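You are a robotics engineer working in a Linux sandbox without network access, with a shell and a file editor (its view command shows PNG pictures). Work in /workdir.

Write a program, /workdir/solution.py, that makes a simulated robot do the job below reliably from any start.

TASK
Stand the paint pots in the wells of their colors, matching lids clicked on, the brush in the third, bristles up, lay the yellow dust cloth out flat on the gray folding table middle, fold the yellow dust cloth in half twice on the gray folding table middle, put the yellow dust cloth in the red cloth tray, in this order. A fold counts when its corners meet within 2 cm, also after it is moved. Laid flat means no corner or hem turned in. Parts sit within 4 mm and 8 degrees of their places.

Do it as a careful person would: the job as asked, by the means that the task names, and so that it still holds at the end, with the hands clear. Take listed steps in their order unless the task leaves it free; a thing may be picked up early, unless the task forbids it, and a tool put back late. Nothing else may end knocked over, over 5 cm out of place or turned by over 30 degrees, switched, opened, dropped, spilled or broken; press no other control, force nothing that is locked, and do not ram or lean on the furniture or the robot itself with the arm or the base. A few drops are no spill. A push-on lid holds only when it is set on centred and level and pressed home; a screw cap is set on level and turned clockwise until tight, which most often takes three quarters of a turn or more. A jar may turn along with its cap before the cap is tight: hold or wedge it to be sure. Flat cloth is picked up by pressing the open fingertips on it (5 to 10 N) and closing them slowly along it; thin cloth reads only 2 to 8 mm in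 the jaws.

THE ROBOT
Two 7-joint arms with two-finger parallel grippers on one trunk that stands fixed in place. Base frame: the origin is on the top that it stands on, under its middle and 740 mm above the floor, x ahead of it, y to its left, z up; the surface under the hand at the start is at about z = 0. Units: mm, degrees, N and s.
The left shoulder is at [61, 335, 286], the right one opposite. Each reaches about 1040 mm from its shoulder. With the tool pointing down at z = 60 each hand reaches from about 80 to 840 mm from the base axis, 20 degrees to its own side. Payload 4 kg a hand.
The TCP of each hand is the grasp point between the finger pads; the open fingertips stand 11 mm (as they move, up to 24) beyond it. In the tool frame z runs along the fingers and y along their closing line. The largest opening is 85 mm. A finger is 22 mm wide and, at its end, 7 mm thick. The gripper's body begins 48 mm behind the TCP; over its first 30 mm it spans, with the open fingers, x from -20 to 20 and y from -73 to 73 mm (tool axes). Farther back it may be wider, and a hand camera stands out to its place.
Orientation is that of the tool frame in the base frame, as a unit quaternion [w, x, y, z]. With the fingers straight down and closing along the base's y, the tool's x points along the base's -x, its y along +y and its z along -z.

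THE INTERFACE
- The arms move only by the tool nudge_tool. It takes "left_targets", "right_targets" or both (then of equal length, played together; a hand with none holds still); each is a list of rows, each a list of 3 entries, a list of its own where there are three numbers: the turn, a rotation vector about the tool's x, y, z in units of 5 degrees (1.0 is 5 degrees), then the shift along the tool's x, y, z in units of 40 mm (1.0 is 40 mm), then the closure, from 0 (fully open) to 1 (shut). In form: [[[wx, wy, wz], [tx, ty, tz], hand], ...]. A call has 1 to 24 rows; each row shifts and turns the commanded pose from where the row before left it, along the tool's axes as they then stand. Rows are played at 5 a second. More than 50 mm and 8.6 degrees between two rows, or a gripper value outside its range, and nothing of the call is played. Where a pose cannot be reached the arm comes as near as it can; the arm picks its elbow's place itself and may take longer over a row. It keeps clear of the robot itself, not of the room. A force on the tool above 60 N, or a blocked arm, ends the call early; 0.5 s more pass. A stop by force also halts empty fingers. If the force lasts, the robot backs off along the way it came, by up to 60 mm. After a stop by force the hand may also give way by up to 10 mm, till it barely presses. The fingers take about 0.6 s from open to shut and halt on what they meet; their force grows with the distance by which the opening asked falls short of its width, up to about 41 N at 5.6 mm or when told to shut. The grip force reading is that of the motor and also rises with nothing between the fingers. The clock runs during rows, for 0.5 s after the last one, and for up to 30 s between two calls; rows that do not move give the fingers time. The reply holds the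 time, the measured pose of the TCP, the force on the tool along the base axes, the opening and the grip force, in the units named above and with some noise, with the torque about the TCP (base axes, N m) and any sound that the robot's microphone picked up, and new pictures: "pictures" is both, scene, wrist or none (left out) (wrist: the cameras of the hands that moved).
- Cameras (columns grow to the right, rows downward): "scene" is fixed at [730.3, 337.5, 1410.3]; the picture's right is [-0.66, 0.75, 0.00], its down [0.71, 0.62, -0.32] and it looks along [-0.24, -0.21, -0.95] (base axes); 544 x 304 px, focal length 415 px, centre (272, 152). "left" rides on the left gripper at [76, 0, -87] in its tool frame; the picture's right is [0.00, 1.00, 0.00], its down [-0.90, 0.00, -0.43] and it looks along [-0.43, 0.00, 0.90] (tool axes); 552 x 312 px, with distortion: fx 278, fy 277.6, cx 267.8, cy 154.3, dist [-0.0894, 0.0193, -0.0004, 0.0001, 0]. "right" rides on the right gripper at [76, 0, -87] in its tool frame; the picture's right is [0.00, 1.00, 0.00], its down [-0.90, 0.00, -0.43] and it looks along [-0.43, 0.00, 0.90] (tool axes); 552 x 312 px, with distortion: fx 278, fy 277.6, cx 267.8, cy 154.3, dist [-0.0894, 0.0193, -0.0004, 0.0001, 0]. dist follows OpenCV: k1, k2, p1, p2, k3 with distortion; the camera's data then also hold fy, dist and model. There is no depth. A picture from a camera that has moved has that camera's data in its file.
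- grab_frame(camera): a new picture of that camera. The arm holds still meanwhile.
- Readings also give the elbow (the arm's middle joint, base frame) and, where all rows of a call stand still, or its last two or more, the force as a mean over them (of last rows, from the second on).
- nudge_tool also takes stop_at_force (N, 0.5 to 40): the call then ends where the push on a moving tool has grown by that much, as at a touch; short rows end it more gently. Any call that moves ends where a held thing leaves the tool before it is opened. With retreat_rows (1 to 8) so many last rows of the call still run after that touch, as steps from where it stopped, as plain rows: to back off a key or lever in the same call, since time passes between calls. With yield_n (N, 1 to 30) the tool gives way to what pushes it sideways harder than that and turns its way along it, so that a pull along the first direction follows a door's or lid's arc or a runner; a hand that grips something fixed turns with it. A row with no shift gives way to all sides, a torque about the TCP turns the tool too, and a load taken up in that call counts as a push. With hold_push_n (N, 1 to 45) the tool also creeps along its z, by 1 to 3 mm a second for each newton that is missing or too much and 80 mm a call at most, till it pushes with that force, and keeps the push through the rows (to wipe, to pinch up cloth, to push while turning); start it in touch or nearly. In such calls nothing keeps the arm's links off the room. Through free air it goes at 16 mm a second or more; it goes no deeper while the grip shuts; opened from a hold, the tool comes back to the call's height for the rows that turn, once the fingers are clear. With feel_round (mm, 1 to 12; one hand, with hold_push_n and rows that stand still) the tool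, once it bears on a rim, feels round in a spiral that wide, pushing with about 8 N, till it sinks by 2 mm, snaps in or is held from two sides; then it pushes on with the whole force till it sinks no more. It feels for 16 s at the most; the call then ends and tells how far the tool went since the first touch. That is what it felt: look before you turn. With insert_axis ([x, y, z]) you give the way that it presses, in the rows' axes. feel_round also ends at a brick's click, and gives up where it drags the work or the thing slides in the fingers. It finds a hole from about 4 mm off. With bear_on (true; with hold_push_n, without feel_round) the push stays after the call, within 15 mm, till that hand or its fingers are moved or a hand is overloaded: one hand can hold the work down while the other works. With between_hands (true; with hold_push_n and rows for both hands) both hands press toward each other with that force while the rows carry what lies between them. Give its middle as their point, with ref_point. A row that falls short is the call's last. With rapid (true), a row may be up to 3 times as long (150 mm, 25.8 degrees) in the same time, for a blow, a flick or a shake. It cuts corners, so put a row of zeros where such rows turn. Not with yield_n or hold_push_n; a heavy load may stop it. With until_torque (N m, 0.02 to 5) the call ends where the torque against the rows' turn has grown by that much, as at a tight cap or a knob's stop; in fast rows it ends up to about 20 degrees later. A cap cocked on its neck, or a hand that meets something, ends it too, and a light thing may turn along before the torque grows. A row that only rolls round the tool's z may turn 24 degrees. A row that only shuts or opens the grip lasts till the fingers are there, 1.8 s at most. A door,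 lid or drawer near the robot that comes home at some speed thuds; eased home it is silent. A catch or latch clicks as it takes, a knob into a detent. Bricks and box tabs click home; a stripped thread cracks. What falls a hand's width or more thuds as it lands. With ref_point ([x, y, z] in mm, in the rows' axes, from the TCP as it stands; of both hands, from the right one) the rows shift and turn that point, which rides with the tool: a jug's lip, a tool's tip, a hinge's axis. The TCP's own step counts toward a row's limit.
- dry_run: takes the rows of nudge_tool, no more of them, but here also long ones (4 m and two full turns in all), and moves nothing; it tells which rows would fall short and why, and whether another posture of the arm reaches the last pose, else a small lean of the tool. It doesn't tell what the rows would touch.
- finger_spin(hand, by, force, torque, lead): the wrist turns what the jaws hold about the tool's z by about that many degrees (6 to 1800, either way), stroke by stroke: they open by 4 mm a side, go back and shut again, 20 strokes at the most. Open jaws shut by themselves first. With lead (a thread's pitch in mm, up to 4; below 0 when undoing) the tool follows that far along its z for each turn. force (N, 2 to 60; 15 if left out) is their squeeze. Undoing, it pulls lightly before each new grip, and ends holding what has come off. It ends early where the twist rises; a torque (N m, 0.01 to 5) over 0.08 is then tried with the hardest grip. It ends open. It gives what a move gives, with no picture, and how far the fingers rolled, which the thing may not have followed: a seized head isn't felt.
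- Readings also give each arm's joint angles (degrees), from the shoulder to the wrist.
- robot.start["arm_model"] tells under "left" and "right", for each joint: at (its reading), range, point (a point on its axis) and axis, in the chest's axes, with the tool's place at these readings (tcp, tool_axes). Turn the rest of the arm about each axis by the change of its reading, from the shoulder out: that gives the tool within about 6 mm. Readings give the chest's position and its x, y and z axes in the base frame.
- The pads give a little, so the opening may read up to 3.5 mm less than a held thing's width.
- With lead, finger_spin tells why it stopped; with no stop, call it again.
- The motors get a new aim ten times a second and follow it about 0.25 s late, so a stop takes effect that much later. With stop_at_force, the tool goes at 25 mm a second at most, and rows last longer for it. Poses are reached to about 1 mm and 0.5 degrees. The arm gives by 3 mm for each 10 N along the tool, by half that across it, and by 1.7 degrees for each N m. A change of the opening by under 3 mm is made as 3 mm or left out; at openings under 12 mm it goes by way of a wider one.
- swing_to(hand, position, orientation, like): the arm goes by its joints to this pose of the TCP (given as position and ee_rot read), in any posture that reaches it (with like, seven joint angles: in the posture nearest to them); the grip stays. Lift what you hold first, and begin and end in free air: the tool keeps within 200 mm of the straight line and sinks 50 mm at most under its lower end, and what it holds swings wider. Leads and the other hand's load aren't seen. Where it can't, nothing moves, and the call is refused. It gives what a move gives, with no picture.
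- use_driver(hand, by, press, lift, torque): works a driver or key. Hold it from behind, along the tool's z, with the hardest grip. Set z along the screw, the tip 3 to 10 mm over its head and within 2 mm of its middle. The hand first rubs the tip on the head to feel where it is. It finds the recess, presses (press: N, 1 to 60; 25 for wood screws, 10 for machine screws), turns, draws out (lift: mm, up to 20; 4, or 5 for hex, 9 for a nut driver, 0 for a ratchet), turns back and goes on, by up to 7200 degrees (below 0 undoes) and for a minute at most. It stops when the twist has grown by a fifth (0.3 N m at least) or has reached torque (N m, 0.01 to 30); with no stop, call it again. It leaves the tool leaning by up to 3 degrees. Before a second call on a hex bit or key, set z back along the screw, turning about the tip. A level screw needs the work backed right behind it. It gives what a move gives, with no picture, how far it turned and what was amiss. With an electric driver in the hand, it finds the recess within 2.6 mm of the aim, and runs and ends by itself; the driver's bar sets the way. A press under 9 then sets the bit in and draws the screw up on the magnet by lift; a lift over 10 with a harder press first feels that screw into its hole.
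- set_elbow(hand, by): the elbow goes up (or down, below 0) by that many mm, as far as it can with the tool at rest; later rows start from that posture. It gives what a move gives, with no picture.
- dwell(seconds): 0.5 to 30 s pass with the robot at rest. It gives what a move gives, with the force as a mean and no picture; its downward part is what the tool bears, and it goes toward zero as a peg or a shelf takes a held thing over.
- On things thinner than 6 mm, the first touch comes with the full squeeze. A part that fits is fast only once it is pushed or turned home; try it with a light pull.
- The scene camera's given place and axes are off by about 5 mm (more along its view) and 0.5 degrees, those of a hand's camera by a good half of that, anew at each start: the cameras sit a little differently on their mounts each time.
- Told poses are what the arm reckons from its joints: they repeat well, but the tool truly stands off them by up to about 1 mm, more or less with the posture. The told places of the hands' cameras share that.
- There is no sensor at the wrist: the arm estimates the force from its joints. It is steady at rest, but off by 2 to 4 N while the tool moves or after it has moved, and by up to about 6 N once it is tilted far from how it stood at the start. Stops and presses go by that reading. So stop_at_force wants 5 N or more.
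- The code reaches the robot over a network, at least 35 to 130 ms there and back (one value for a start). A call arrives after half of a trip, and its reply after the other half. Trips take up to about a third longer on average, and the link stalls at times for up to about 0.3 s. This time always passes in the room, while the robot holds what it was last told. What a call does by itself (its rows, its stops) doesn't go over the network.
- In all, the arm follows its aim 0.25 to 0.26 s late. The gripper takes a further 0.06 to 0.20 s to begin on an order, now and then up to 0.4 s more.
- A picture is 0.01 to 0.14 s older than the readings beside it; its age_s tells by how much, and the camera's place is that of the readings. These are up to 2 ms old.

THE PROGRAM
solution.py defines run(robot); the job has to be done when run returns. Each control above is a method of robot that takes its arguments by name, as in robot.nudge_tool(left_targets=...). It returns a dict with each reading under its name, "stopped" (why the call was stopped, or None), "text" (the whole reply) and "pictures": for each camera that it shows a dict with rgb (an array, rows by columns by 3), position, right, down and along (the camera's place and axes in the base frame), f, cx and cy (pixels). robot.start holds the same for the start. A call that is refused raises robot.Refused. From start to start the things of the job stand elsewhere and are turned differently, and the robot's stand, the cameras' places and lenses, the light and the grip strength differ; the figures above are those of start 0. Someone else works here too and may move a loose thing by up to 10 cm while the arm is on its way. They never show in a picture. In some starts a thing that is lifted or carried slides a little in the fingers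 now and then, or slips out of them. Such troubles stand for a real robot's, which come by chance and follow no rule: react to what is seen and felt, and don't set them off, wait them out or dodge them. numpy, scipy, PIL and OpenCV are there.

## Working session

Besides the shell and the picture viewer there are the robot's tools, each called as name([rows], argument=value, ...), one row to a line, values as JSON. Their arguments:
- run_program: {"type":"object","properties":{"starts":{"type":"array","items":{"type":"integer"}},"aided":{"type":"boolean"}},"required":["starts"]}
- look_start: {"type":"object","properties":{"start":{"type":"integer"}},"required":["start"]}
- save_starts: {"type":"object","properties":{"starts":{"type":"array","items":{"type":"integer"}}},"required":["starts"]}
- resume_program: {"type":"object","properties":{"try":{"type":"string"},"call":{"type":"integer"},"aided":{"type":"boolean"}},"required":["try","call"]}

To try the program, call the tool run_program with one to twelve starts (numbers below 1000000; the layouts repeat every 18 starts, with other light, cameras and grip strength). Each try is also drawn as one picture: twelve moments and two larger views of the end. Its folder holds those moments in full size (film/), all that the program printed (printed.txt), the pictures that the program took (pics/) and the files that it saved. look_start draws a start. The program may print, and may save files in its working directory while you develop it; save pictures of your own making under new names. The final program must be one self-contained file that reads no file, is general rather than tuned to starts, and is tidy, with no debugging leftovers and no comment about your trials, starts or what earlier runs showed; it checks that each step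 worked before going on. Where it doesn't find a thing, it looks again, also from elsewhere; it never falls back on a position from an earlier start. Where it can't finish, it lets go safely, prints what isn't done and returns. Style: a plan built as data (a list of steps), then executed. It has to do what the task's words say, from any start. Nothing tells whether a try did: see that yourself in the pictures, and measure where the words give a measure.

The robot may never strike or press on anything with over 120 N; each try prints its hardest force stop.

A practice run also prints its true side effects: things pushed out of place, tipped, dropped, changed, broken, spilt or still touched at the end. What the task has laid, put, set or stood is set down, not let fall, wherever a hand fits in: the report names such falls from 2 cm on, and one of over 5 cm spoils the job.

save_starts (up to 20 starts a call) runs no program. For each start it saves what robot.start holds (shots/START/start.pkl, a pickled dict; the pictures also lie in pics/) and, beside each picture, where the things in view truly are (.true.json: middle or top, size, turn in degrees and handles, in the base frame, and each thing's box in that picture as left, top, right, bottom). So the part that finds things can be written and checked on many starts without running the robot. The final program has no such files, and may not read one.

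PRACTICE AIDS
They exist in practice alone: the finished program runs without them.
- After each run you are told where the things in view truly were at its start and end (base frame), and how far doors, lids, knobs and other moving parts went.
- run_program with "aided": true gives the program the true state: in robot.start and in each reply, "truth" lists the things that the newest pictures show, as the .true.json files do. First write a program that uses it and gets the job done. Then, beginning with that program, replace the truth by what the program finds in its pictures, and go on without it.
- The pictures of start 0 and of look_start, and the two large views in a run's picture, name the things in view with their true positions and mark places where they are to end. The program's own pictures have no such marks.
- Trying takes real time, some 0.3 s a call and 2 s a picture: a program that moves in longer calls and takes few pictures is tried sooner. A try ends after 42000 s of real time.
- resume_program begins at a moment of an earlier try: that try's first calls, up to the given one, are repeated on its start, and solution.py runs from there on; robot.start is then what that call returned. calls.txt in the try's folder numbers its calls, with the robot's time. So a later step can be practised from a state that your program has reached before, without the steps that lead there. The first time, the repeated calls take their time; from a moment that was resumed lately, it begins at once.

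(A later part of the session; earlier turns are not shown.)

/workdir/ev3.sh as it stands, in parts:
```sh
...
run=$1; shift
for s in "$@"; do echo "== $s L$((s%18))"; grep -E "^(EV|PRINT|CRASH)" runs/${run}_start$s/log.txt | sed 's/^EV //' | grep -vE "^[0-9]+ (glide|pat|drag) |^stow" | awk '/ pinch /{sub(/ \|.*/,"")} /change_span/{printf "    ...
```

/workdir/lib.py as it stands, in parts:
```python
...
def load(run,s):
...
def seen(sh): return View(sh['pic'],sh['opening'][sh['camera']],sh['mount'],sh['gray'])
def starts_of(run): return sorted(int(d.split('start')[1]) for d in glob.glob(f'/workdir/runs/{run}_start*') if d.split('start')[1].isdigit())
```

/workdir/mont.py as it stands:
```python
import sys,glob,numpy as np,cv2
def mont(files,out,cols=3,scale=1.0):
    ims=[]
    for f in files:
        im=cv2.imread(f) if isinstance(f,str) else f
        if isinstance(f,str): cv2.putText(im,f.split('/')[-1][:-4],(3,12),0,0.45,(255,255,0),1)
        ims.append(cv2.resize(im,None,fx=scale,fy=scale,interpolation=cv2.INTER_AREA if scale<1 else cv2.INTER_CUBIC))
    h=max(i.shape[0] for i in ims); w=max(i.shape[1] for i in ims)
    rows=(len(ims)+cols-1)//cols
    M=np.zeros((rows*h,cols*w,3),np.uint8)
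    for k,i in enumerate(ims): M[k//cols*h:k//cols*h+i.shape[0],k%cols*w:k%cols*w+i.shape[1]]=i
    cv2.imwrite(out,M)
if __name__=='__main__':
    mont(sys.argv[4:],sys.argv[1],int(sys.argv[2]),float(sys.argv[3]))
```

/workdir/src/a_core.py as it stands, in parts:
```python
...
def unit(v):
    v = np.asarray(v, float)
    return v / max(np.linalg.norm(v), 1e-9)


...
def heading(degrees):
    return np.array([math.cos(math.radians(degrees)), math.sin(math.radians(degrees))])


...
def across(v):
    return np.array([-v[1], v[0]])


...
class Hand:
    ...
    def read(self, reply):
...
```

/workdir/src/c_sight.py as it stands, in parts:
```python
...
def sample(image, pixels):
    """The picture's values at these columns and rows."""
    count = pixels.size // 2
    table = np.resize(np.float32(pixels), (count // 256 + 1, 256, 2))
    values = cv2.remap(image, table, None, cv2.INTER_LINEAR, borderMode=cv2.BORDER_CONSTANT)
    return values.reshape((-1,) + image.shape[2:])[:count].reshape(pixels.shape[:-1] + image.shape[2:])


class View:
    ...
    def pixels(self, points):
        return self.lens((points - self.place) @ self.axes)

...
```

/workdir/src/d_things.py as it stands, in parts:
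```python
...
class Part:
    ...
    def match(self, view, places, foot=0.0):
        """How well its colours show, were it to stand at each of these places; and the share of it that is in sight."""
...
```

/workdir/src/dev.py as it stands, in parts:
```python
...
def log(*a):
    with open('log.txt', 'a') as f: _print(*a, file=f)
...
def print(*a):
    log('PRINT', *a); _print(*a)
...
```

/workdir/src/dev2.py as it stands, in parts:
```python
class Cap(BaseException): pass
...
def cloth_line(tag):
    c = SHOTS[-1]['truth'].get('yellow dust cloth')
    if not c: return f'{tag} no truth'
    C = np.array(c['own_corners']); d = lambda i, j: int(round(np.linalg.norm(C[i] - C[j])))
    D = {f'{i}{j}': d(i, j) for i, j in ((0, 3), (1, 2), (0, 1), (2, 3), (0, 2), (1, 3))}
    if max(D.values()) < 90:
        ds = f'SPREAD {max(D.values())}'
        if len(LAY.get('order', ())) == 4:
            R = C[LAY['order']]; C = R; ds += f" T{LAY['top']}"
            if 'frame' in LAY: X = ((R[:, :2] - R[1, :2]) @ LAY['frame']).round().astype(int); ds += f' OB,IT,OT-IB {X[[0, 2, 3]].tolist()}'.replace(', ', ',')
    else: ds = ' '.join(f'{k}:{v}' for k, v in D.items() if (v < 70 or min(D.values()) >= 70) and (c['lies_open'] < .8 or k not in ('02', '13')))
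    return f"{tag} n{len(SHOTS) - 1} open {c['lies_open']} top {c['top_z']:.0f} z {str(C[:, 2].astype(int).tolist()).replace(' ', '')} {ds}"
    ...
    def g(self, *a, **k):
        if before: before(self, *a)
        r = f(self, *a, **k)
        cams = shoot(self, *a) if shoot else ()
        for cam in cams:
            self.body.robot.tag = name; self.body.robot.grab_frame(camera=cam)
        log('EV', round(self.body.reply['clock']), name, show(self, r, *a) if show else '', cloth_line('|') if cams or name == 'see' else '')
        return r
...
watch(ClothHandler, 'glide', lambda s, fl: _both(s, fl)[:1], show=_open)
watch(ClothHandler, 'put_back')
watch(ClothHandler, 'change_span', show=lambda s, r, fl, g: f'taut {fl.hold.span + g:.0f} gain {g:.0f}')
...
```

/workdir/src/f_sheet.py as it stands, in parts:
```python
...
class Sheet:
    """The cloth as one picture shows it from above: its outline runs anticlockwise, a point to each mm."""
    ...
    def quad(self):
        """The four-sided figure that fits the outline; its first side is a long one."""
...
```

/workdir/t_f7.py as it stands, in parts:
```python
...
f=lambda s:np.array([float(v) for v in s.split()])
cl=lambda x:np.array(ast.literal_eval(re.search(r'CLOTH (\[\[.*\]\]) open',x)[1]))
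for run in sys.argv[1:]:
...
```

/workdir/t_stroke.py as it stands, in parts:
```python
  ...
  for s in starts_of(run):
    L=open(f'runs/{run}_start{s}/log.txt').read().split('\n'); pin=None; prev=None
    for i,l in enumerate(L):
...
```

```bash
cd /workdir && cat > t_f8.py <<'EOF'
"""t_f8.py RUN..: every F1->F2 chain: F1 offsets (top minus bottom: along 'outward', along the open side), F2 readings and results"""
import sys,re,glob,pickle
import numpy as np, lib
from lib import *
for run in sys.argv[1:]:
  for s in starts_of(run):
    L=[l for l in open(f'runs/{run}_start{s}/log.txt').read().split('\n') if l.startswith(('EV','SHOT','PRINT','VARY'))]
    C=None; f1=None; single=[]; ins=''; laid=''
    def offs(C,top):
        out=[]
        pairs=[(0,3),(1,2)]
        a=C[[0,3]].mean(0)[:2]; b=C[[1,2]].mean(0)[:2]; line=unit(b-a); outw=unit((a+b)/2-MID); outw=across(line)*np.sign(across(line)@outw)
        for p in pairs:
            t,u=(p if p[0] in top else p[::-1]); d=(C[t]-C[u])[:2]; out.append(f'{d@outw:+.0f},{d@line:+.0f}')
        return ' '.join(out)
    for i,l in enumerate(L):
        if l.startswith('VARY'): ins=l.split('(')[1][:2]
        m=re.search(r'CLOTH (\[\[.*\]\])',l)
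        if m: C=np.array(eval(m[1]),float)
        m=re.match(r'EV \d+ pinch \[(.*?)\] .*? (\d)@\d+ (\d)@',l)
        if m: single+=[float(v) for v in m[1].split() if 1.9<float(v)<3.3]; laid=m[2]+m[3]
        m=re.match(r'EV (\d+) pinch F1 \[(.*?)\].* at \[(.*?)\] c(-?\d+)',l)
        if m:
            f1=m; u=heading(float(m[4])); MID=np.array([float(v) for v in m[3].split()]); C0=C.copy(); top=None; first=True; f1r=[float(v) for v in m[2].split()]
        m=re.match(r'EV (\d+) pinch F2 \[(.*?)\] (\w+) .* c(-?\d+)',l)
        if m and f1:
            z=C[:,2]; top=[0,1] if z[0]+z[1]>z[2]+z[3] else [2,3]
            before=C.copy(); j=next(k for k in range(i,len(L)) if ' wings ' in L[k]); w=re.search(r'wings (\S+)',L[j])[1]
            Cn=[np.array(eval(re.search(r'CLOTH (\[\[.*\]\])',x)[1]),float) for x in L[i:j] if 'CLOTH' in x][-1]
            k=next((k for k in range(j,len(L)) if 'put_back' in L[k] or 'SPREAD' in L[k] and ' see ' in L[k]),None)
            res='' if k is None else 'BACK' if 'put_back' in L[k] else re.search(r'SPREAD \d+',L[k])[0]
            W=np.array(eval(w.replace('nan','float("nan")')))
            print(f"{run}:{s} {m[1]:>4} {'' if first else 'retry '}i{ins} laid{laid} T{top[0]}{top[1]} F1 {np.mean(f1r):.1f} s{np.median(single):.1f} | {offs(before,top)} -> {offs(Cn,top)} | [{m[2]}] w {W[0,0,0]:.0f}/{W[0,1,0]:.0f} {W[1,0,0]:.0f}/{W[1,1,0]:.0f} x{np.nanmax(W[...,1]-W[...,0]):.0f} {res}")
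            first=False
EOF
python3 t_f8.py 026 027 028 2>&1 | grep -v Warn
```

```text
026:55  501 i laid23 T01 F1 2.2 s3.0 | -1,-1 -2,-6 -> +2,+4 -0,-12 | [3.7 5.9] w 97/108 99/99 x2 SPREAD 27
026:56  758 i laid01 T01 F1 2.5 s2.8 | +3,-4 +13,+2 -> +11,+12 +11,-6 | [3.7 3.2] w 97/103 100/101 x8 SPREAD 36
026:71  472 i laid01 T01 F1 2.5 s2.8 | +3,-1 +1,+2 -> +11,+15 +0,+2 | [5.3 3.1] w 96/100 99/111 x19 BACK
026:73  457 i laid23 T23 F1 2.4 s2.5 | +4,+2 +4,+8 -> +3,+8 +3,+6 | [4.1 4.1] w 102/108 97/102 x3 SPREAD 38
026:75  494 i laid23 T23 F1 2.5 s2.5 | +1,+4 +3,+6 -> +0,+8 +7,-1 | [4.9 3.5] w 94/103 104/99 x1 SPREAD 23
026:76  557 i laid01 T23 F1 2.6 s2.9 | -71,+5 -0,-14 -> -68,-11 -0,-7 | [3.8 4.5] w 95/101 100/100 x4 SPREAD 25
026:80  534 i laid23 T23 F1 2.4 s2.4 | +2,+1 -2,+4 -> -1,+1 -1,+1 | [4.4 5.1] w 101/100 101/100 x2 SPREAD 16
026:88  506 i laid23 T01 F1 2.4 s2.8 | +19,-18 +1,-5 -> +20,-14 +2,-11 | [3.6 4.8] w 95/103 99/96 x3 SPREAD 35
027:85  331 i laid23 T01 F1 2.8 s2.9 | +1,+2 -2,-5 -> +1,+2 -3,-4 | [4.8 6.7] w 97/97 95/95 x1 SPREAD 20
027:86  462 i laid01 T23 F1 2.4 s2.8 | +3,+2 -2,+1 -> +1,+9 +9,-20 | [4.  5.2] w 93/106 101/106 x4 BACK
027:87  398 i laid23 T01 F1 2.4 s2.7 | +2,+1 +1,-3 -> +2,+1 -7,+1 | [5.3 3.6] w 92/90 97/98 x1 SPREAD 15
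027:89  359 i laid23 T01 F1 2.7 s2.3 | +2,+1 -1,-3 -> +1,+3 -4,-4 | [4.4 4.4] w 98/92 98/97 x1 SPREAD 16
027:92  351 i laid23 T01 F1 2.5 s2.3 | +3,+11 -20,+5 -> +7,+18 -13,+0 | [4.4 3.7] w 103/101 99/100 x6 SPREAD 21
027:92  849 i laid13 T01 F1 2.5 s2.3 | +1,-1 +1,-6 -> +0,-1 +0,-6 | [3.7 4.8] w 106/107 96/100 x2 BACK
027:95  558 i laid12 T01 F1 2.8 s2.4 | +4,+1 +4,+0 -> +2,+2 +4,-5 | [4.  4.8] w 96/107 103/98 x3 BACK
027:95  857 i laid30 T01 F1 2.8 s2.4 | +1,-3 +3,-6 -> +9,+12 +4,-14 | [4.  3.6] w 94/108 98/102 x8 BACK
028:97  541 i16 laid23 T01 F1 3.0 s2.5 | +6,-2 +4,-1 -> +3,+2 +2,-1 | [4.7 5.3] w 104/91 100/101 x2 SPREAD 10
028:97 1027 i16 laid23 T01 F1 2.8 s2.5 | +1,+8 +2,-3 -> +0,+7 -2,-1 | [4.3 4.7] w 102/100 100/99 x2 SPREAD 18
028:98  458 i36 laid23 T01 F1 2.8 s2.5 | +1,+2 +2,-3 -> +2,+6 -2,-0 | [4.3 3.7] w 97/100 96/98 x2 SPREAD 16
028:98  954 i36 laid23 T01 F1 3.0 s2.5 | +1,+2 +2,+5 -> +2,+3 +0,+3 | [4.3 4. ] w 100/101 97/100 x1 SPREAD 13
028:99  454 i16 laid23 T01 F1 2.5 s2.7 | -1,-1 -3,-6 -> -1,-1 -5,-4 | [4.9 3.4] w 99/nan 99/99 x2 SPREAD 11
028:99  938 i16 laid30 T01 F1 2.7 s2.7 | +2,-2 +3,-9 -> +1,-3 +5,-14 | [5.7 3.4] w 101/96 101/99 x2 SPREAD 24
028:100  343 i36 laid23 T01 F1 2.9 s2.3 | +1,+2 -1,-3 -> +2,+2 -5,+0 | [3.9 3.6] w 100/98 96/98 x1 BACK
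028:100  382 retry i36 laid23 T01 F1 2.9 s2.3 | +1,+3 -6,+2 -> +0,+2 -7,+5 | [12.5  3.6] w 99/nan 97/97 x1 BACK
028:100  588 i36 laid01 T23 F1 2.9 s2.3 | -0,+10 -2,+5 -> +2,+18 -2,+3 | [3.9 3.9] w 99/96 95/101 x2 BACK
028:100  630 retry i36 laid01 T23 F1 2.9 s2.3 | +3,+17 -2,+2 -> +4,+19 -0,+2 | [4.4 3.9] w nan/nan 93/nan x1 SPREAD 24
028:101  327 i16 laid23 T01 F1 2.8 s2.3 | +1,-4 -1,-4 -> +2,-1 -2,-3 | [4.8 3.7] w 103/102 97/98 x1 SPREAD 13
028:101 1171 i16 laid21 T01 F1 2.5 s2.8 | +11,+2 +3,-1 -> +11,+9 +1,-2 | [4.8 6. ] w 102/104 100/99 x5 SPREAD 17
028:103  816 i36 laid10 T01 F1 2.8 s2.3 | +1,-1 -0,-2 -> +2,+2 -2,-1 | [3.9 6.4] w 97/95 98/99 x2 BACK
028:103  854 retry i36 laid10 T01 F1 2.8 s2.3 | +1,+1 -2,+0 -> +2,+2 -2,-0 | [8.1 3.2] w 93/nan 97/nan x1 SPREAD 22
028:103 1145 i36 laid23 T01 F1 2.5 s2.3 | +1,-1 +2,-6 -> +1,-1 +2,-5 | [4.4 3.2] w 99/95 100/96 x2 SPREAD 17
028:104  455 i16 laid01 T23 F1 2.8 s2.4 | +2,+7 -1,+3 -> -1,+8 -1,+1 | [3.6 2.8] w 101/97 109/99 x3 BACK
028:104  500 retry i16 laid01 T23 F1 2.8 s2.4 | -0,+8 -1,+1 -> +0,+13 -1,+2 | [4.4 3.6] w nan/nan 96/nan x2 SPREAD 42
028:104  822 i16 laid01 T23 F1 2.8 s2.4 | +3,+8 +0,+0 -> +3,+21 -1,+1 | [4.8 3.6] w 99/91 98/97 x3 SPREAD 35
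028:106  608 i16 laid01 T23 F1 2.7 s2.3 | -5,+5 +4,+2 -> -4,+13 +4,-2 | [4.4 4. ] w 94/102 98/98 x4 BACK
028:106  654 retry i16 laid01 T23 F1 2.7 s2.3 | -3,+13 +4,-1 -> -4,+18 +4,-3 | [4.4 4. ] w 94/91 96/nan x3 SPREAD 50
028:107  343 i36 laid23 T01 F1 2.5 s2.4 | +0,-2 +2,-5 -> -1,-1 +1,-3 | [4.3 4.3] w 99/nan 99/95 x2 SPREAD 11
028:108  494 i16 laid30 T01 F1 2.9 s2.3 | +4,-3 +6,-2 -> +2,+0 +5,-22 | [4.  2.9] w 98/95 106/94 x4 BACK
028:109  336 i36 laid23 T01 F1 2.6 s2.4 | +2,+1 -2,-6 -> +1,+0 -1,-18 | [3.2 3.5] w 103/113 98/100 x5 BACK
028:109  380 retry i36 laid23 T01 F1 2.6 s2.4 | +0,+0 -2,-14 -> +10,+17 -2,-13 | [3.5 3.5] w 95/95 nan/nan x2 BACK
028:109  572 i36 laid31 T23 F1 2.9 s2.4 | +2,-1 +2,-1 -> -11,-5 +2,-2 | [4.5 3.5] w 103/102 98/98 x7 SPREAD 17
028:109  949 i36 laid01 T23 F1 2.6 s2.4 | +2,-4 -0,-5 -> +1,-2 +1,-6 | [4.8 3.5] w 101/105 96/99 x2 SPREAD 20
```

```bash
cd /workdir && cat t_zoom.py; python3 t_zoom.py 028 4 99:100 100:61 106:60 104:82 108:57 101:106 98:54 107:43
```

```text
"""t_zoom.py RUN cols start:n,.. -> the middle of raw shots, enlarged"""
import sys
from lib import *
run,cols=sys.argv[1],int(sys.argv[2]); ims=[]
for a in sys.argv[3:]:
    if '=' in a: run=a.split('=')[1]; continue
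    s,ns=a.split(':'); S=load(run,s)
    for n in ns.split(','):
        sh=S[int(n)]; rgb=sh['pic']['rgb'][105:215,178:358,::-1].astype('f4'); rgb=np.clip(255*(rgb/np.percentile(rgb,99))**.8,0,255).astype('u1')
        im=cv2.resize(rgb,None,fx=2.3,fy=2.3,interpolation=cv2.INTER_CUBIC)
        cv2.putText(im,f"{run} {s}:{sh['n']} {sh['camera'][0]} {sh['opening'].get(sh['camera'],'')}",(3,12),0,.45,(0,0,255),1); ims.append(im)
mont(ims,'v/a.png',cols)
```

View /workdir/v/a.png

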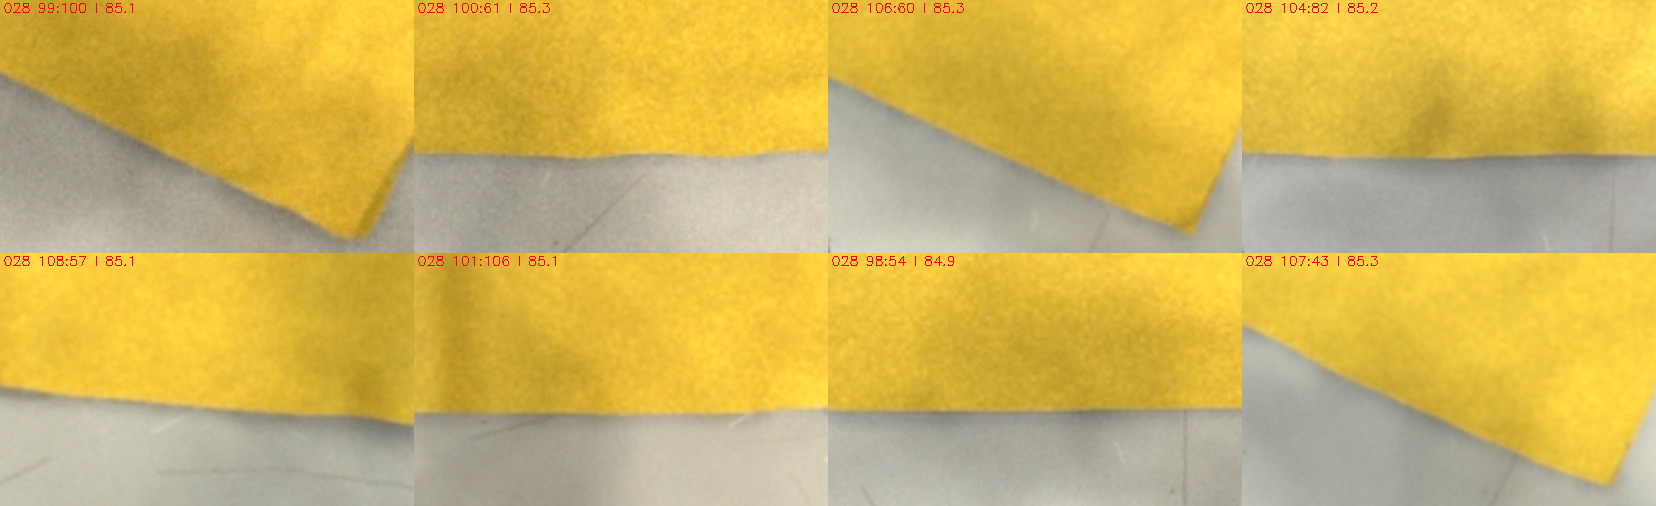

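```bash
cd /workdir && cat > t_cz.py <<'EOF'
"""t_cz.py RUN cols start:n .. -> rectified folded cloth, contrast raised, true corners marked"""
import sys
from lib import *
run,cols=sys.argv[1],int(sys.argv[2]); ims=[]
for a in sys.argv[3:]:
    if '=' in a: run=a.split('=')[1]; continue
    s,ns=a.split(':'); S=load(run,s)
    for n in ns.split(','):
        sh=S[int(n)]; v=seen(sh); c=sh['truth']['yellow dust cloth']; C=np.array(c['own_corners']); sheet=Sheet(v,np.array(c['middle'][:2])); q=sheet.quad()
        quarter=sheet.area<34000
        if quarter: k=np.argmin(np.linalg.norm(q-C[:,:2].mean(0),axis=1)); o=q[k]; u=unit(o-q[(k+2)%4]); mid=o-u*60; W,H=240,190
        else:
            a_,b_=C[[0,3],:2].mean(0),C[[1,2],:2].mean(0); u=across(unit(b_-a_)); u*=np.sign(u@((a_+b_)/2-sheet.centre)); mid=(a_+b_)/2-u*40; W,H=310,120
        r=0.6; gx,gy=np.meshgrid(np.arange(-W/2,W/2,r),np.arange(-H/2,H/2,r)); P=mid+gx[...,None]*across(u)+gy[...,None]*u
        L=sample(v.light,v.pixels(np.dstack([P,0*gx+3]))); g=np.log(L[...,:2].mean(-1)+.01); g=cv2.GaussianBlur(g.astype('f4'),(0,0),1.2); m=np.median(g[g.shape[0]//3]); im=np.clip(170+(g-m)*300,0,255).astype('u1'); im=cv2.cvtColor(im,cv2.COLOR_GRAY2BGR)
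        for i,p in enumerate(C):
            d=p[:2]-mid; xy=(int((d@across(u)+W/2)/r),int((d@u+H/2)/r)); cv2.circle(im,xy,2,[(0,0,255),(0,160,255),(255,0,0),(0,200,0)][i],-1)
        cv2.putText(im,f"{run} {s}:{n} z{C[:,2].astype(int).tolist()}",(3,12),0,.45,(0,0,255),1); ims.append(im)
mont(ims,'v/a.png',cols)
EOF
python3 t_cz.py 028 3 99:100 100:61 106:60 104:82 108:57 101:106 98:54 107:43 107:86 105:108 97:99 109:46
```

```text
Traceback (most recent call last):
  File "/workdir/t_cz.py", line 9, in <module>
    sh=S[int(n)]; v=seen(sh); c=sh['truth']['yellow dust cloth']; C=np.array(c['own_corners']); sheet=Sheet(v,np.array(c['middle'][:2])); q=sheet.quad()
                                                                                                                       ~^^^^^^^^^^
KeyError: 'middle'
```

View /workdir/v/a.png

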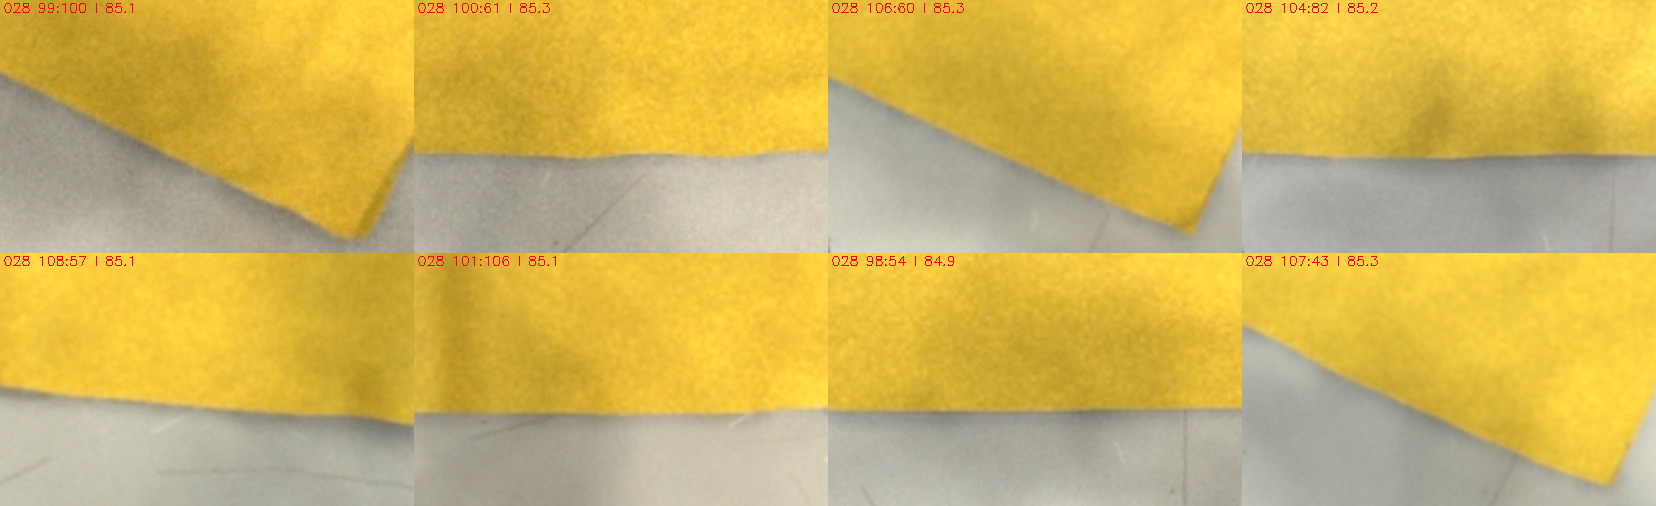

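```bash
cd /workdir && sed -i "s/np.array(c\['middle'\]\[:2\])/np.array(c.get('center',c.get('centre',np.r_[sh['pose'][:2]]))[:2])/" t_cz.py && python3 -c "
from lib import *
print(load('028',99)[100]['truth']['yellow dust cloth'].keys())" && python3 t_cz.py 028 3 99:100 100:61 106:60 104:82 108:57 101:106 98:54 107:43 107:86 105:108 97:99 109:46
```

```text
dict_keys(['name', 'centre', 'corners', 'top_z', 'own_corners', 'lies_open'])
```

View /workdir/v/a.png

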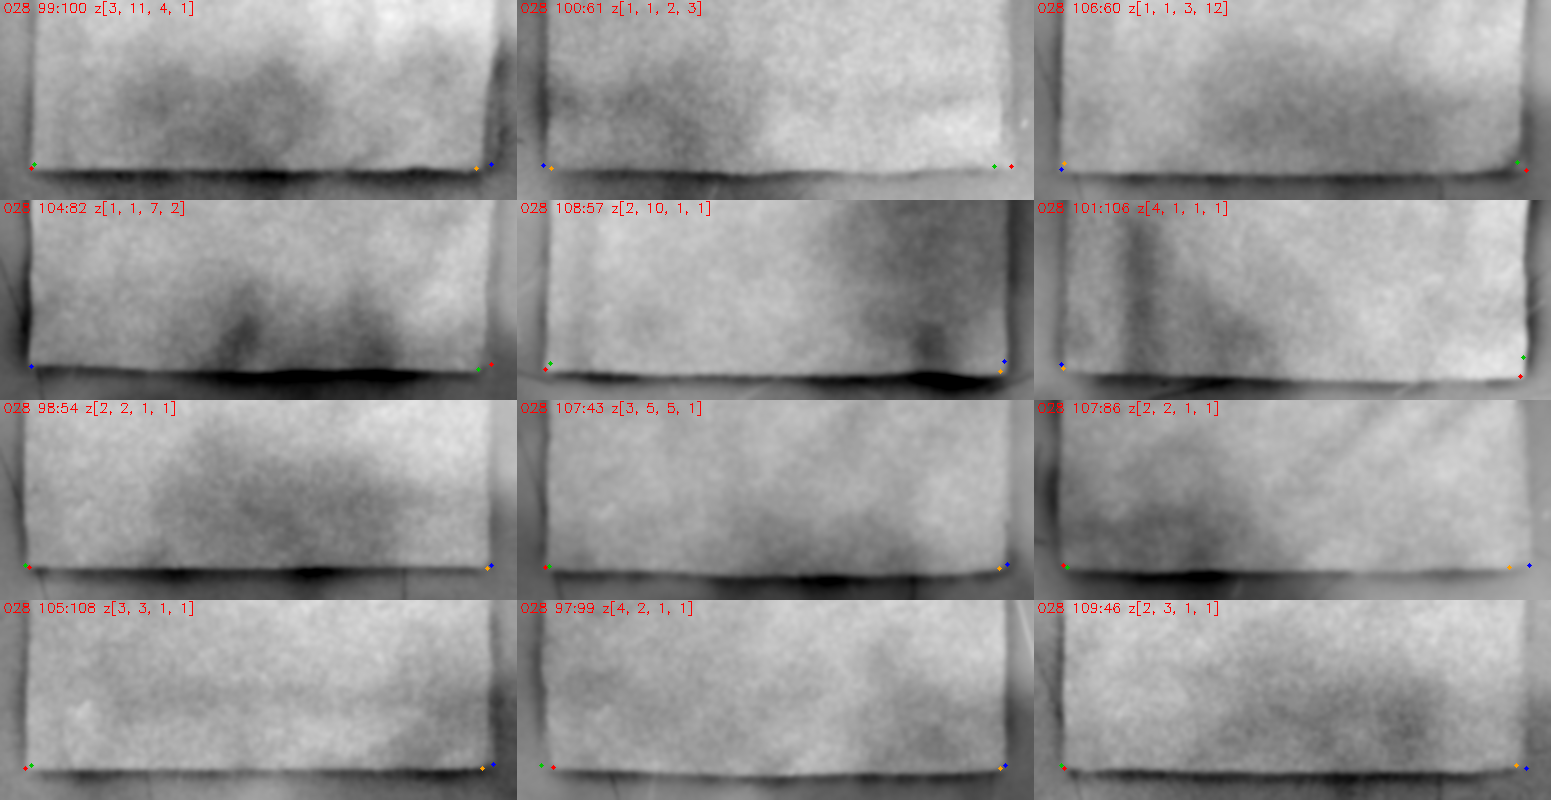

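```bash
cd /workdir && cat > /tmp/b1.py <<'EOF'
import re,glob,numpy as np,itertools
D=[]
for f in sorted(glob.glob('/workdir/runs/028_start*/log.txt')):
    L=[l for l in open(f).read().split('\n') if l.startswith('EV')]; retry=False; prev=''
    for i,l in enumerate(L):
        if 'pinch F1' in l: retry=False
        if 'put_back' in l: retry=True
        m=re.search(r' see (\S+) w(\S+) c(\S+) .* z (\S+) SPREAD (\d+) .*IB (\S+)',l)
        if m and not retry and 'glide' in L[i-1]:
            X=np.array(eval(m[6])); z=eval(m[4]); P=np.c_[np.array([X[0],[0,0],X[1],X[2]]),z]; D.append(P); print(f.split('start')[1][:3],m[1],m[2],m[3],m[5],m[6],z)
def spread(P): return max(np.linalg.norm(a-b) for a,b in itertools.combinations(P,2))
for dx in (0,2,4,6,8):
  for dy in (0,-2):
    s=[spread(P+np.array([[0,0,0],[0,0,0],[dx,dy,0],[dx,dy,0]])) for P in D]; print(dx,dy,np.round(s).astype(int),np.median(s).round(1))
EOF
python3 /tmp/b1.py
```

```text
101 [167,137,171,139] 1.4 8.3 13 [[6,-5],[-5,-4],[-4,-1]] [1, 1, 4, 8]
101 [173,146,170,140] 1.1 3.7 17 [[13,-8],[-2,-5],[3,-6]] [1, 7, 9, 8]
103 [173,131,163,148] 1.9 6.5 17 [[8,-1],[-7,8],[-2,7]] [4, 5, 4, 5]
104 [164,141,172,161] 2.6 7.4 35 [[10,-4],[-17,7],[16,-5]] [1, 1, 5, 6]
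107 [166,135,172,142] 2.5 7.2 11 [[7,-3],[-1,0],[4,-1]] [2, 3, 9, 9]
109 [168,142,164,139] 2.5 3.1 17 [[8,-4],[-4,-5],[-4,3]] [1, 4, 5, 9]
109 [167,141,169,137] 7.0 4.6 20 [[13,-2],[-3,3],[-6,4]] [1, 1, 1, 3]
97/ [170,145,169,144] 1.1 5.4 10 [[8,-6],[2,-2],[6,-5]] [1, 1, 2, 3]
97/ [166,143,170,143] 0.9 2.6 18 [[13,-3],[-5,-1],[-3,1]] [1, 1, 2, 4]
98/ [169,138,166,143] 1.2 5.1 16 [[13,-5],[-2,-8],[-2,-5]] [1, 1, 2, 4]
98/ [168,141,169,143] 0.9 4.8 13 [[11,-6],[-1,-6],[-2,-5]] [2, 1, 3, 4]
99/ [171,143,168,142] 1.5 5.8 11 [[8,-4],[-1,-9],[8,-7]] [2, 3, 5, 7]
99/ [169,139,172,147] 2.6 8.9 24 [[9,-5],[-2,3],[15,-2]] [1, 1, 7, 19]
0 0 [13 17 17 35 11 16 20 10 18 15 13 11 24] 16.0
0 -2 [12 17 17 35 11 15 20 10 18 16 13 13 24] 15.8
2 0 [11 16 16 35 10 15 18 10 16 14 13 13 25] 14.6
2 -2 [11 16 15 35  9 14 18 11 16 14 13 14 25] 14.0
4 0 [10 16 14 35 10 13 16 11 14 14 13 14 26] 14.2
4 -2 [ 9 16 13 35 10 12 16 12 14 14 13 16 26] 13.9
6 0 [ 9 16 13 35 12 12 14 13 13 14 13 16 28] 13.3
6 -2 [ 8 16 11 35 12 11 14 14 13 14 13 17 28] 13.7
8 0 [ 8 16 11 35 13 11 13 15 13 14 13 18 29] 13.5
8 -2 [ 9 16 10 35 14 10 13 16 13 14 13 19 29] 13.7
```

```bash
cd /workdir && cat > /tmp/b2.py <<'EOF'
import re,glob,numpy as np
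out=[]
for f in sorted(glob.glob('/workdir/runs/02[3-8]_start*/log.txt')):
    L=[l for l in open(f).read().split('\n') if l.startswith('EV')]
    for i,l in enumerate(L):
        m=re.search(r' see (\[\S+) w(\S+) c(\S+) .*top (\d+) z (\S+) SPREAD (\d+)',l)
        if m and ('glide' in L[i-1] or 'in stow' in L[i-1] or L[i-1].startswith('EV stow')): out.append((int(m[6]),'tray' if 'stow' in L[i-1] else 'tabl',f.split('/')[3].replace('_start',':'),m[1],m[2],m[3],m[4],m[5]))
for o in sorted(out,key=lambda o:(o[1],o[0])): print(*o)
EOF
python3 /tmp/b2.py
```

```text
10 tabl 028:97 [170,145,169,144] 1.1 5.4 19 [1,1,2,3]
11 tabl 028:107 [166,135,172,142] 2.5 7.2 27 [2,3,9,9]
11 tabl 028:99 [171,143,168,142] 1.5 5.8 23 [2,3,5,7]
13 tabl 028:101 [167,137,171,139] 1.4 8.3 24 [1,1,4,8]
13 tabl 028:98 [168,141,169,143] 0.9 4.8 19 [2,1,3,4]
15 tabl 027:87 [168,138,174,142] 1.2 2.7 34 [1,3,3,4]
16 tabl 026:80 [168,143,167,142] 2 5 18 [1,2,4,6]
16 tabl 027:89 [169,135,173,144] 4.9 8.7 27 [2,2,3,6]
16 tabl 028:98 [169,138,166,143] 1.2 5.1 28 [1,1,2,4]
17 tabl 028:101 [173,146,170,140] 1.1 3.7 21 [1,7,9,8]
17 tabl 028:103 [173,131,163,148] 1.9 6.5 30 [4,5,4,5]
17 tabl 028:109 [168,142,164,139] 2.5 3.1 22 [1,4,5,9]
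18 tabl 028:97 [166,143,170,143] 0.9 2.6 19 [1,1,2,4]
19 tabl 028:101 [165,136,169,136] 3.4 10.6 33 [5,6,9,12]
20 tabl 027:85 [169,144,171,128] 3.9 3.1 28 [1,1,2,4]
20 tabl 028:109 [167,141,169,137] 7.0 4.6 33 [1,1,1,3]
21 tabl 027:92 [165,132,176,152] 3.4 11.5 26 [1,2,3,5]
22 tabl 028:103 [176,139,164,151] 1.3 10.0 24 [5,4,5,7]
23 tabl 026:75 [171,145,165,152] 2 8 28 [1,2,5,6]
24 tabl 028:100 [171,132,160,146] 3.0 11.3 34 [1,4,6,6]
24 tabl 028:99 [169,139,172,147] 2.6 8.9 27 [1,1,7,19]
25 tabl 026:76 [169,148,167,135] 2 9 29 [1,3,4,4]
27 tabl 026:55 [167,123,174,151] 3 15 28 [1,3,1,4]
35 tabl 026:88 [170,141,170,143] 3 6 22 [8,1,1,8]
35 tabl 028:104 [164,141,172,161] 2.6 7.4 23 [1,1,5,6]
36 tabl 026:56 [176,152,166,144] 2 12 24 [1,3,1,3]
38 tabl 026:73 [169,153,174,136] 3 11 42 [1,1,1,5]
42 tabl 028:104 [173,129,172,158] 7.1 19.5 30 [1,4,5,5]
50 tabl 028:106 [167,143,161,145] 4.9 5.9 39 [1,1,3,24]
9 tray 028:107 [167,139,172,137] 1.8 12.3 34 [5,7,11,12]
10 tray 027:87 [162,137,170,141] 2.1 3.1 32 [5,7,8,10]
10 tray 028:109 [165,142,170,132] 2.2 4.3 36 [5,8,9,12]
10 tray 028:97 [166,138,171,141] 2.6 5.9 23 [5,5,8,8]
10 tray 028:99 [162,143,175,136] 2.8 5.2 33 [5,6,8,10]
11 tray 028:98 [163,144,171,143] 1.6 3.7 21 [5,5,7,9]
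12 tray 028:97 [167,140,170,145] 1.2 5.6 20 [5,5,6,9]
13 tray 026:80 [167,144,167,138] 1 5 17 [5,6,8,10]
14 tray 028:98 [170,140,171,144] 1.3 3.6 22 [7,6,7,11]
15 tray 028:101 [172,142,167,134] 2.9 9.3 33 [5,6,10,13]
19 tray 028:99 [158,127,161,140] 2.2 6.1 29 [1,1,9,9]
```

```bash
cd /workdir && for f in runs/02[678]_start*/log.txt; do grep -H -A0 "^EV stow" $f | sed 's/runs.//; s/_start/:/; s/.log.txt//' | awk '{k=$1; if (NR%4==2||NR%4==3||1) print}' | sed -E 's/ open [0-9.]+ top/ t/; s/ z \[[-0-9,]*\]//; s/ T\[.*//; s/:EV stow//' | tr '\n' ';' | sed -E 's/; ?0[0-9]+:[0-9]+ /; /g; s/ +\|//g; s/SPREAD /S/g'| cut -c1-330; done | grep . ; grep -n -A14 "EV 994 see" runs/028_start99/log.txt | cut -c1-200
```

```text
026:80 [70.4] n69 t 22 S16;--; [4.1] n70 t 22 S16;--; [3.7] n71 t 255 S16;--; [3.7] n72 t 34 S17;--; [32.3] n73 t 37 S16;--; [32.3] n74 t 17 S13;
027:87 [71.2] n57 t 32 S16;--; [3.6] n58 t 32 S16;--; [3.6] n61 t 32 S15;--; [32.5] n62 t 36 S16;
027:89 [71.2] n57 t 27 S18;--; [4.0] n58 t 27 S17;
028:101 [70.4] n53 t 26 S16;--; [3.9] n54 t 26 S14;--; [3.9] n57 t 33 S16;--; [32.4] n58 t 35 S19;
028:106 [69.5] n71 t 33 S41;--; [3.1] n72 t 32 S34;--; [2.7] n75 t 61 12:10 01:10 02:18;--; [31.5] n76 t 59 12:18 01:11 02:25;
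028:107 [70.5] n56 t 26 S16;--; [4.3] n57 t 26 S11;--; [4.1] n60 t 36 S8;--; [32.4] n61 t 38 S10;
028:109 [70.4] n73 t 22 S19;--; [4.0] n74 t 22 S15;--; [4.0] n77 t 37 S13;--; [32.0] n78 t 40 S14;--; [70.4] n108 t 29 S20;--; [3.5] n109 t 29 S21;
028:97 [69.1] n67 t 18 S12;--; [4.3] n68 t 18 S15;--; [4.3] n71 t 33 S13;--; [32.5] n72 t 37 S12;--; [69.1] n108 t 18 S18;--; [5.3] n109 t 18 S21;--; [4.0] n112 t 30 S19;--; [32.5] n113 t 35 S20;
028:98 [70.4] n63 t 19 S17;--; [4.3] n64 t 18 S20;--; [4.0] n67 t 36 S19;--; [31.6] n68 t 39 S21;--; [70.4] n108 t 18 S16;--; [4.3] n109 t 18 S19;--; [4.7] n112 t 38 S19;--; [32.5] n113 t 41 S18;
028:99 [71.1] n67 t 21 S12;--; [4.2] n68 t 21 S12;--; [4.2] n71 t 33 S10;--; [31.9] n72 t 33 S12;--; [71.1] n107 t 29 S20;--; [0.0] n108 t 29 S21;
1189:EV 994 see [157,131,163,140] w3.8 c5.8 | n106 open 0.24 top 29 z [1,1,9,13] SPREAD 20 T[0, 1]
1190-[998.1] go<travel<stow rows 12 real 10  
1191-     l 391.0 579.3 147.3 25.2 29.7 -63.3 71.1 | err 0.1 0.5 0.1 -0.1 | F 1.7 1.1 -4.1 | T -0.39 -0.07 0.01 | q -72 59 -7 83 -40 94 60
1192-[1000.5] play_out<_outed<stow rows 9 real 7  
1193-     l 414.8 528.9 12.4 25.1 29.6 -63.3 71.1 | err 0.4 -0.2 0.2 -0.2 | F 1.3 1.0 -2.8 | T -0.27 -0.15 -0.09 | q -68 73 -8 86 -42 79 69
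1194-SHOT 107 in stow CLOTH [[414, 504, 1], [422, 505, 13], [404, 499, 9], [406, 502, 1]] open 0.24 top 29.0
1195-EV stow [71.1]  | n107 open 0.24 top 29 z [1,1,9,13] SPREAD 20 T[0, 1]
1196-[1003.5] play_out<_outed<stow rows 7 real 22  
1197-     l 414.8 528.9 12.3 25.1 29.6 -63.3 0.0 | err 0.4 -0.2 0.1 -0.2 | F 1.2 0.8 -2.8 | T -0.25 -0.14 -0.09 | q -68 73 -8 86 -42 79 69
1198-SHOT 108 in stow CLOTH [[415, 503, 4], [422, 506, 4], [404, 498, 10], [407, 502, 5]] open 0.24 top 29.0
1199-EV stow [0.0]  | n108 open 0.24 top 29 z [4,5,10,4] SPREAD 21 T[0, 1]
1200-[1007.2] play_out<_outed<stow rows 11 real 27  
1201-     l 391.3 579.0 147.5 25.0 29.6 -63.0 69.9 | err 0.4 0.2 0.3 -0.3 | F 0.8 2.7 -2.4 | T -0.18 -0.03 -0.11 | q -72 59 -7 83 -40 94 60
1202-PRINT put the cloth in the tray: the fingers missed the folded cloth
1203-[1008.6] clear_away<execute<execute rows 4 real 4  
```

```bash
cd /workdir && cat t_shots.py; python3 t_shots.py 028 3 99:104,106,107,108,109,110 2>&1 | tail -3
```

```text
"""t_shots.py RUN cols scale start:n,n ... -> raw shots with the true corners"""
import sys
from lib import *
run,cols,k=sys.argv[1],int(sys.argv[2]),float(sys.argv[3]); ims=[]
for a in sys.argv[4:]:
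    s,ns=a.split(':'); S=load(run,s)
    for n in ns.split(','):
        for sh in ([S[int(n)]] if n.isdigit() else [x for x in S if x['tag'].startswith(n.replace('_',' '))]):
            im=cv2.resize(np.ascontiguousarray(sh['pic']['rgb'][...,::-1]),None,fx=k,fy=k,interpolation=cv2.INTER_CUBIC if k>1 else cv2.INTER_AREA); c=sh['truth'].get('yellow dust cloth')
            if c and sh['camera']!='scene':
                v=View(sh['pic'],85,sh['mount'] if sh['camera']=='left' else np.zeros(6),np.ones(3))
                for i,p in enumerate(v.pixels(np.array(c['own_corners']))):
                    if np.isfinite(p).all() and abs(p).max()<2000: dots(im,p,(255,0,0),k,2); cv2.putText(im,str(i),tuple((p*k+4).astype(int).tolist()),0,.4,(255,0,0))
            cv2.putText(im,f"{s}:{sh['n']} {sh['camera'][0]} {sh['tag'][:22]} {sh['opening'].get(sh['camera'],'')}",(3,12),0,.45,(0,0,255),1); ims.append(im)
mont(ims,'v/a.png',cols)
    run,cols,k=sys.argv[1],int(sys.argv[2]),float(sys.argv[3]); ims=[]
                                            ~~~~~^^^^^^^^^^^^^
ValueError: could not convert string to float: '99:104,106,107,108,109,110'
```

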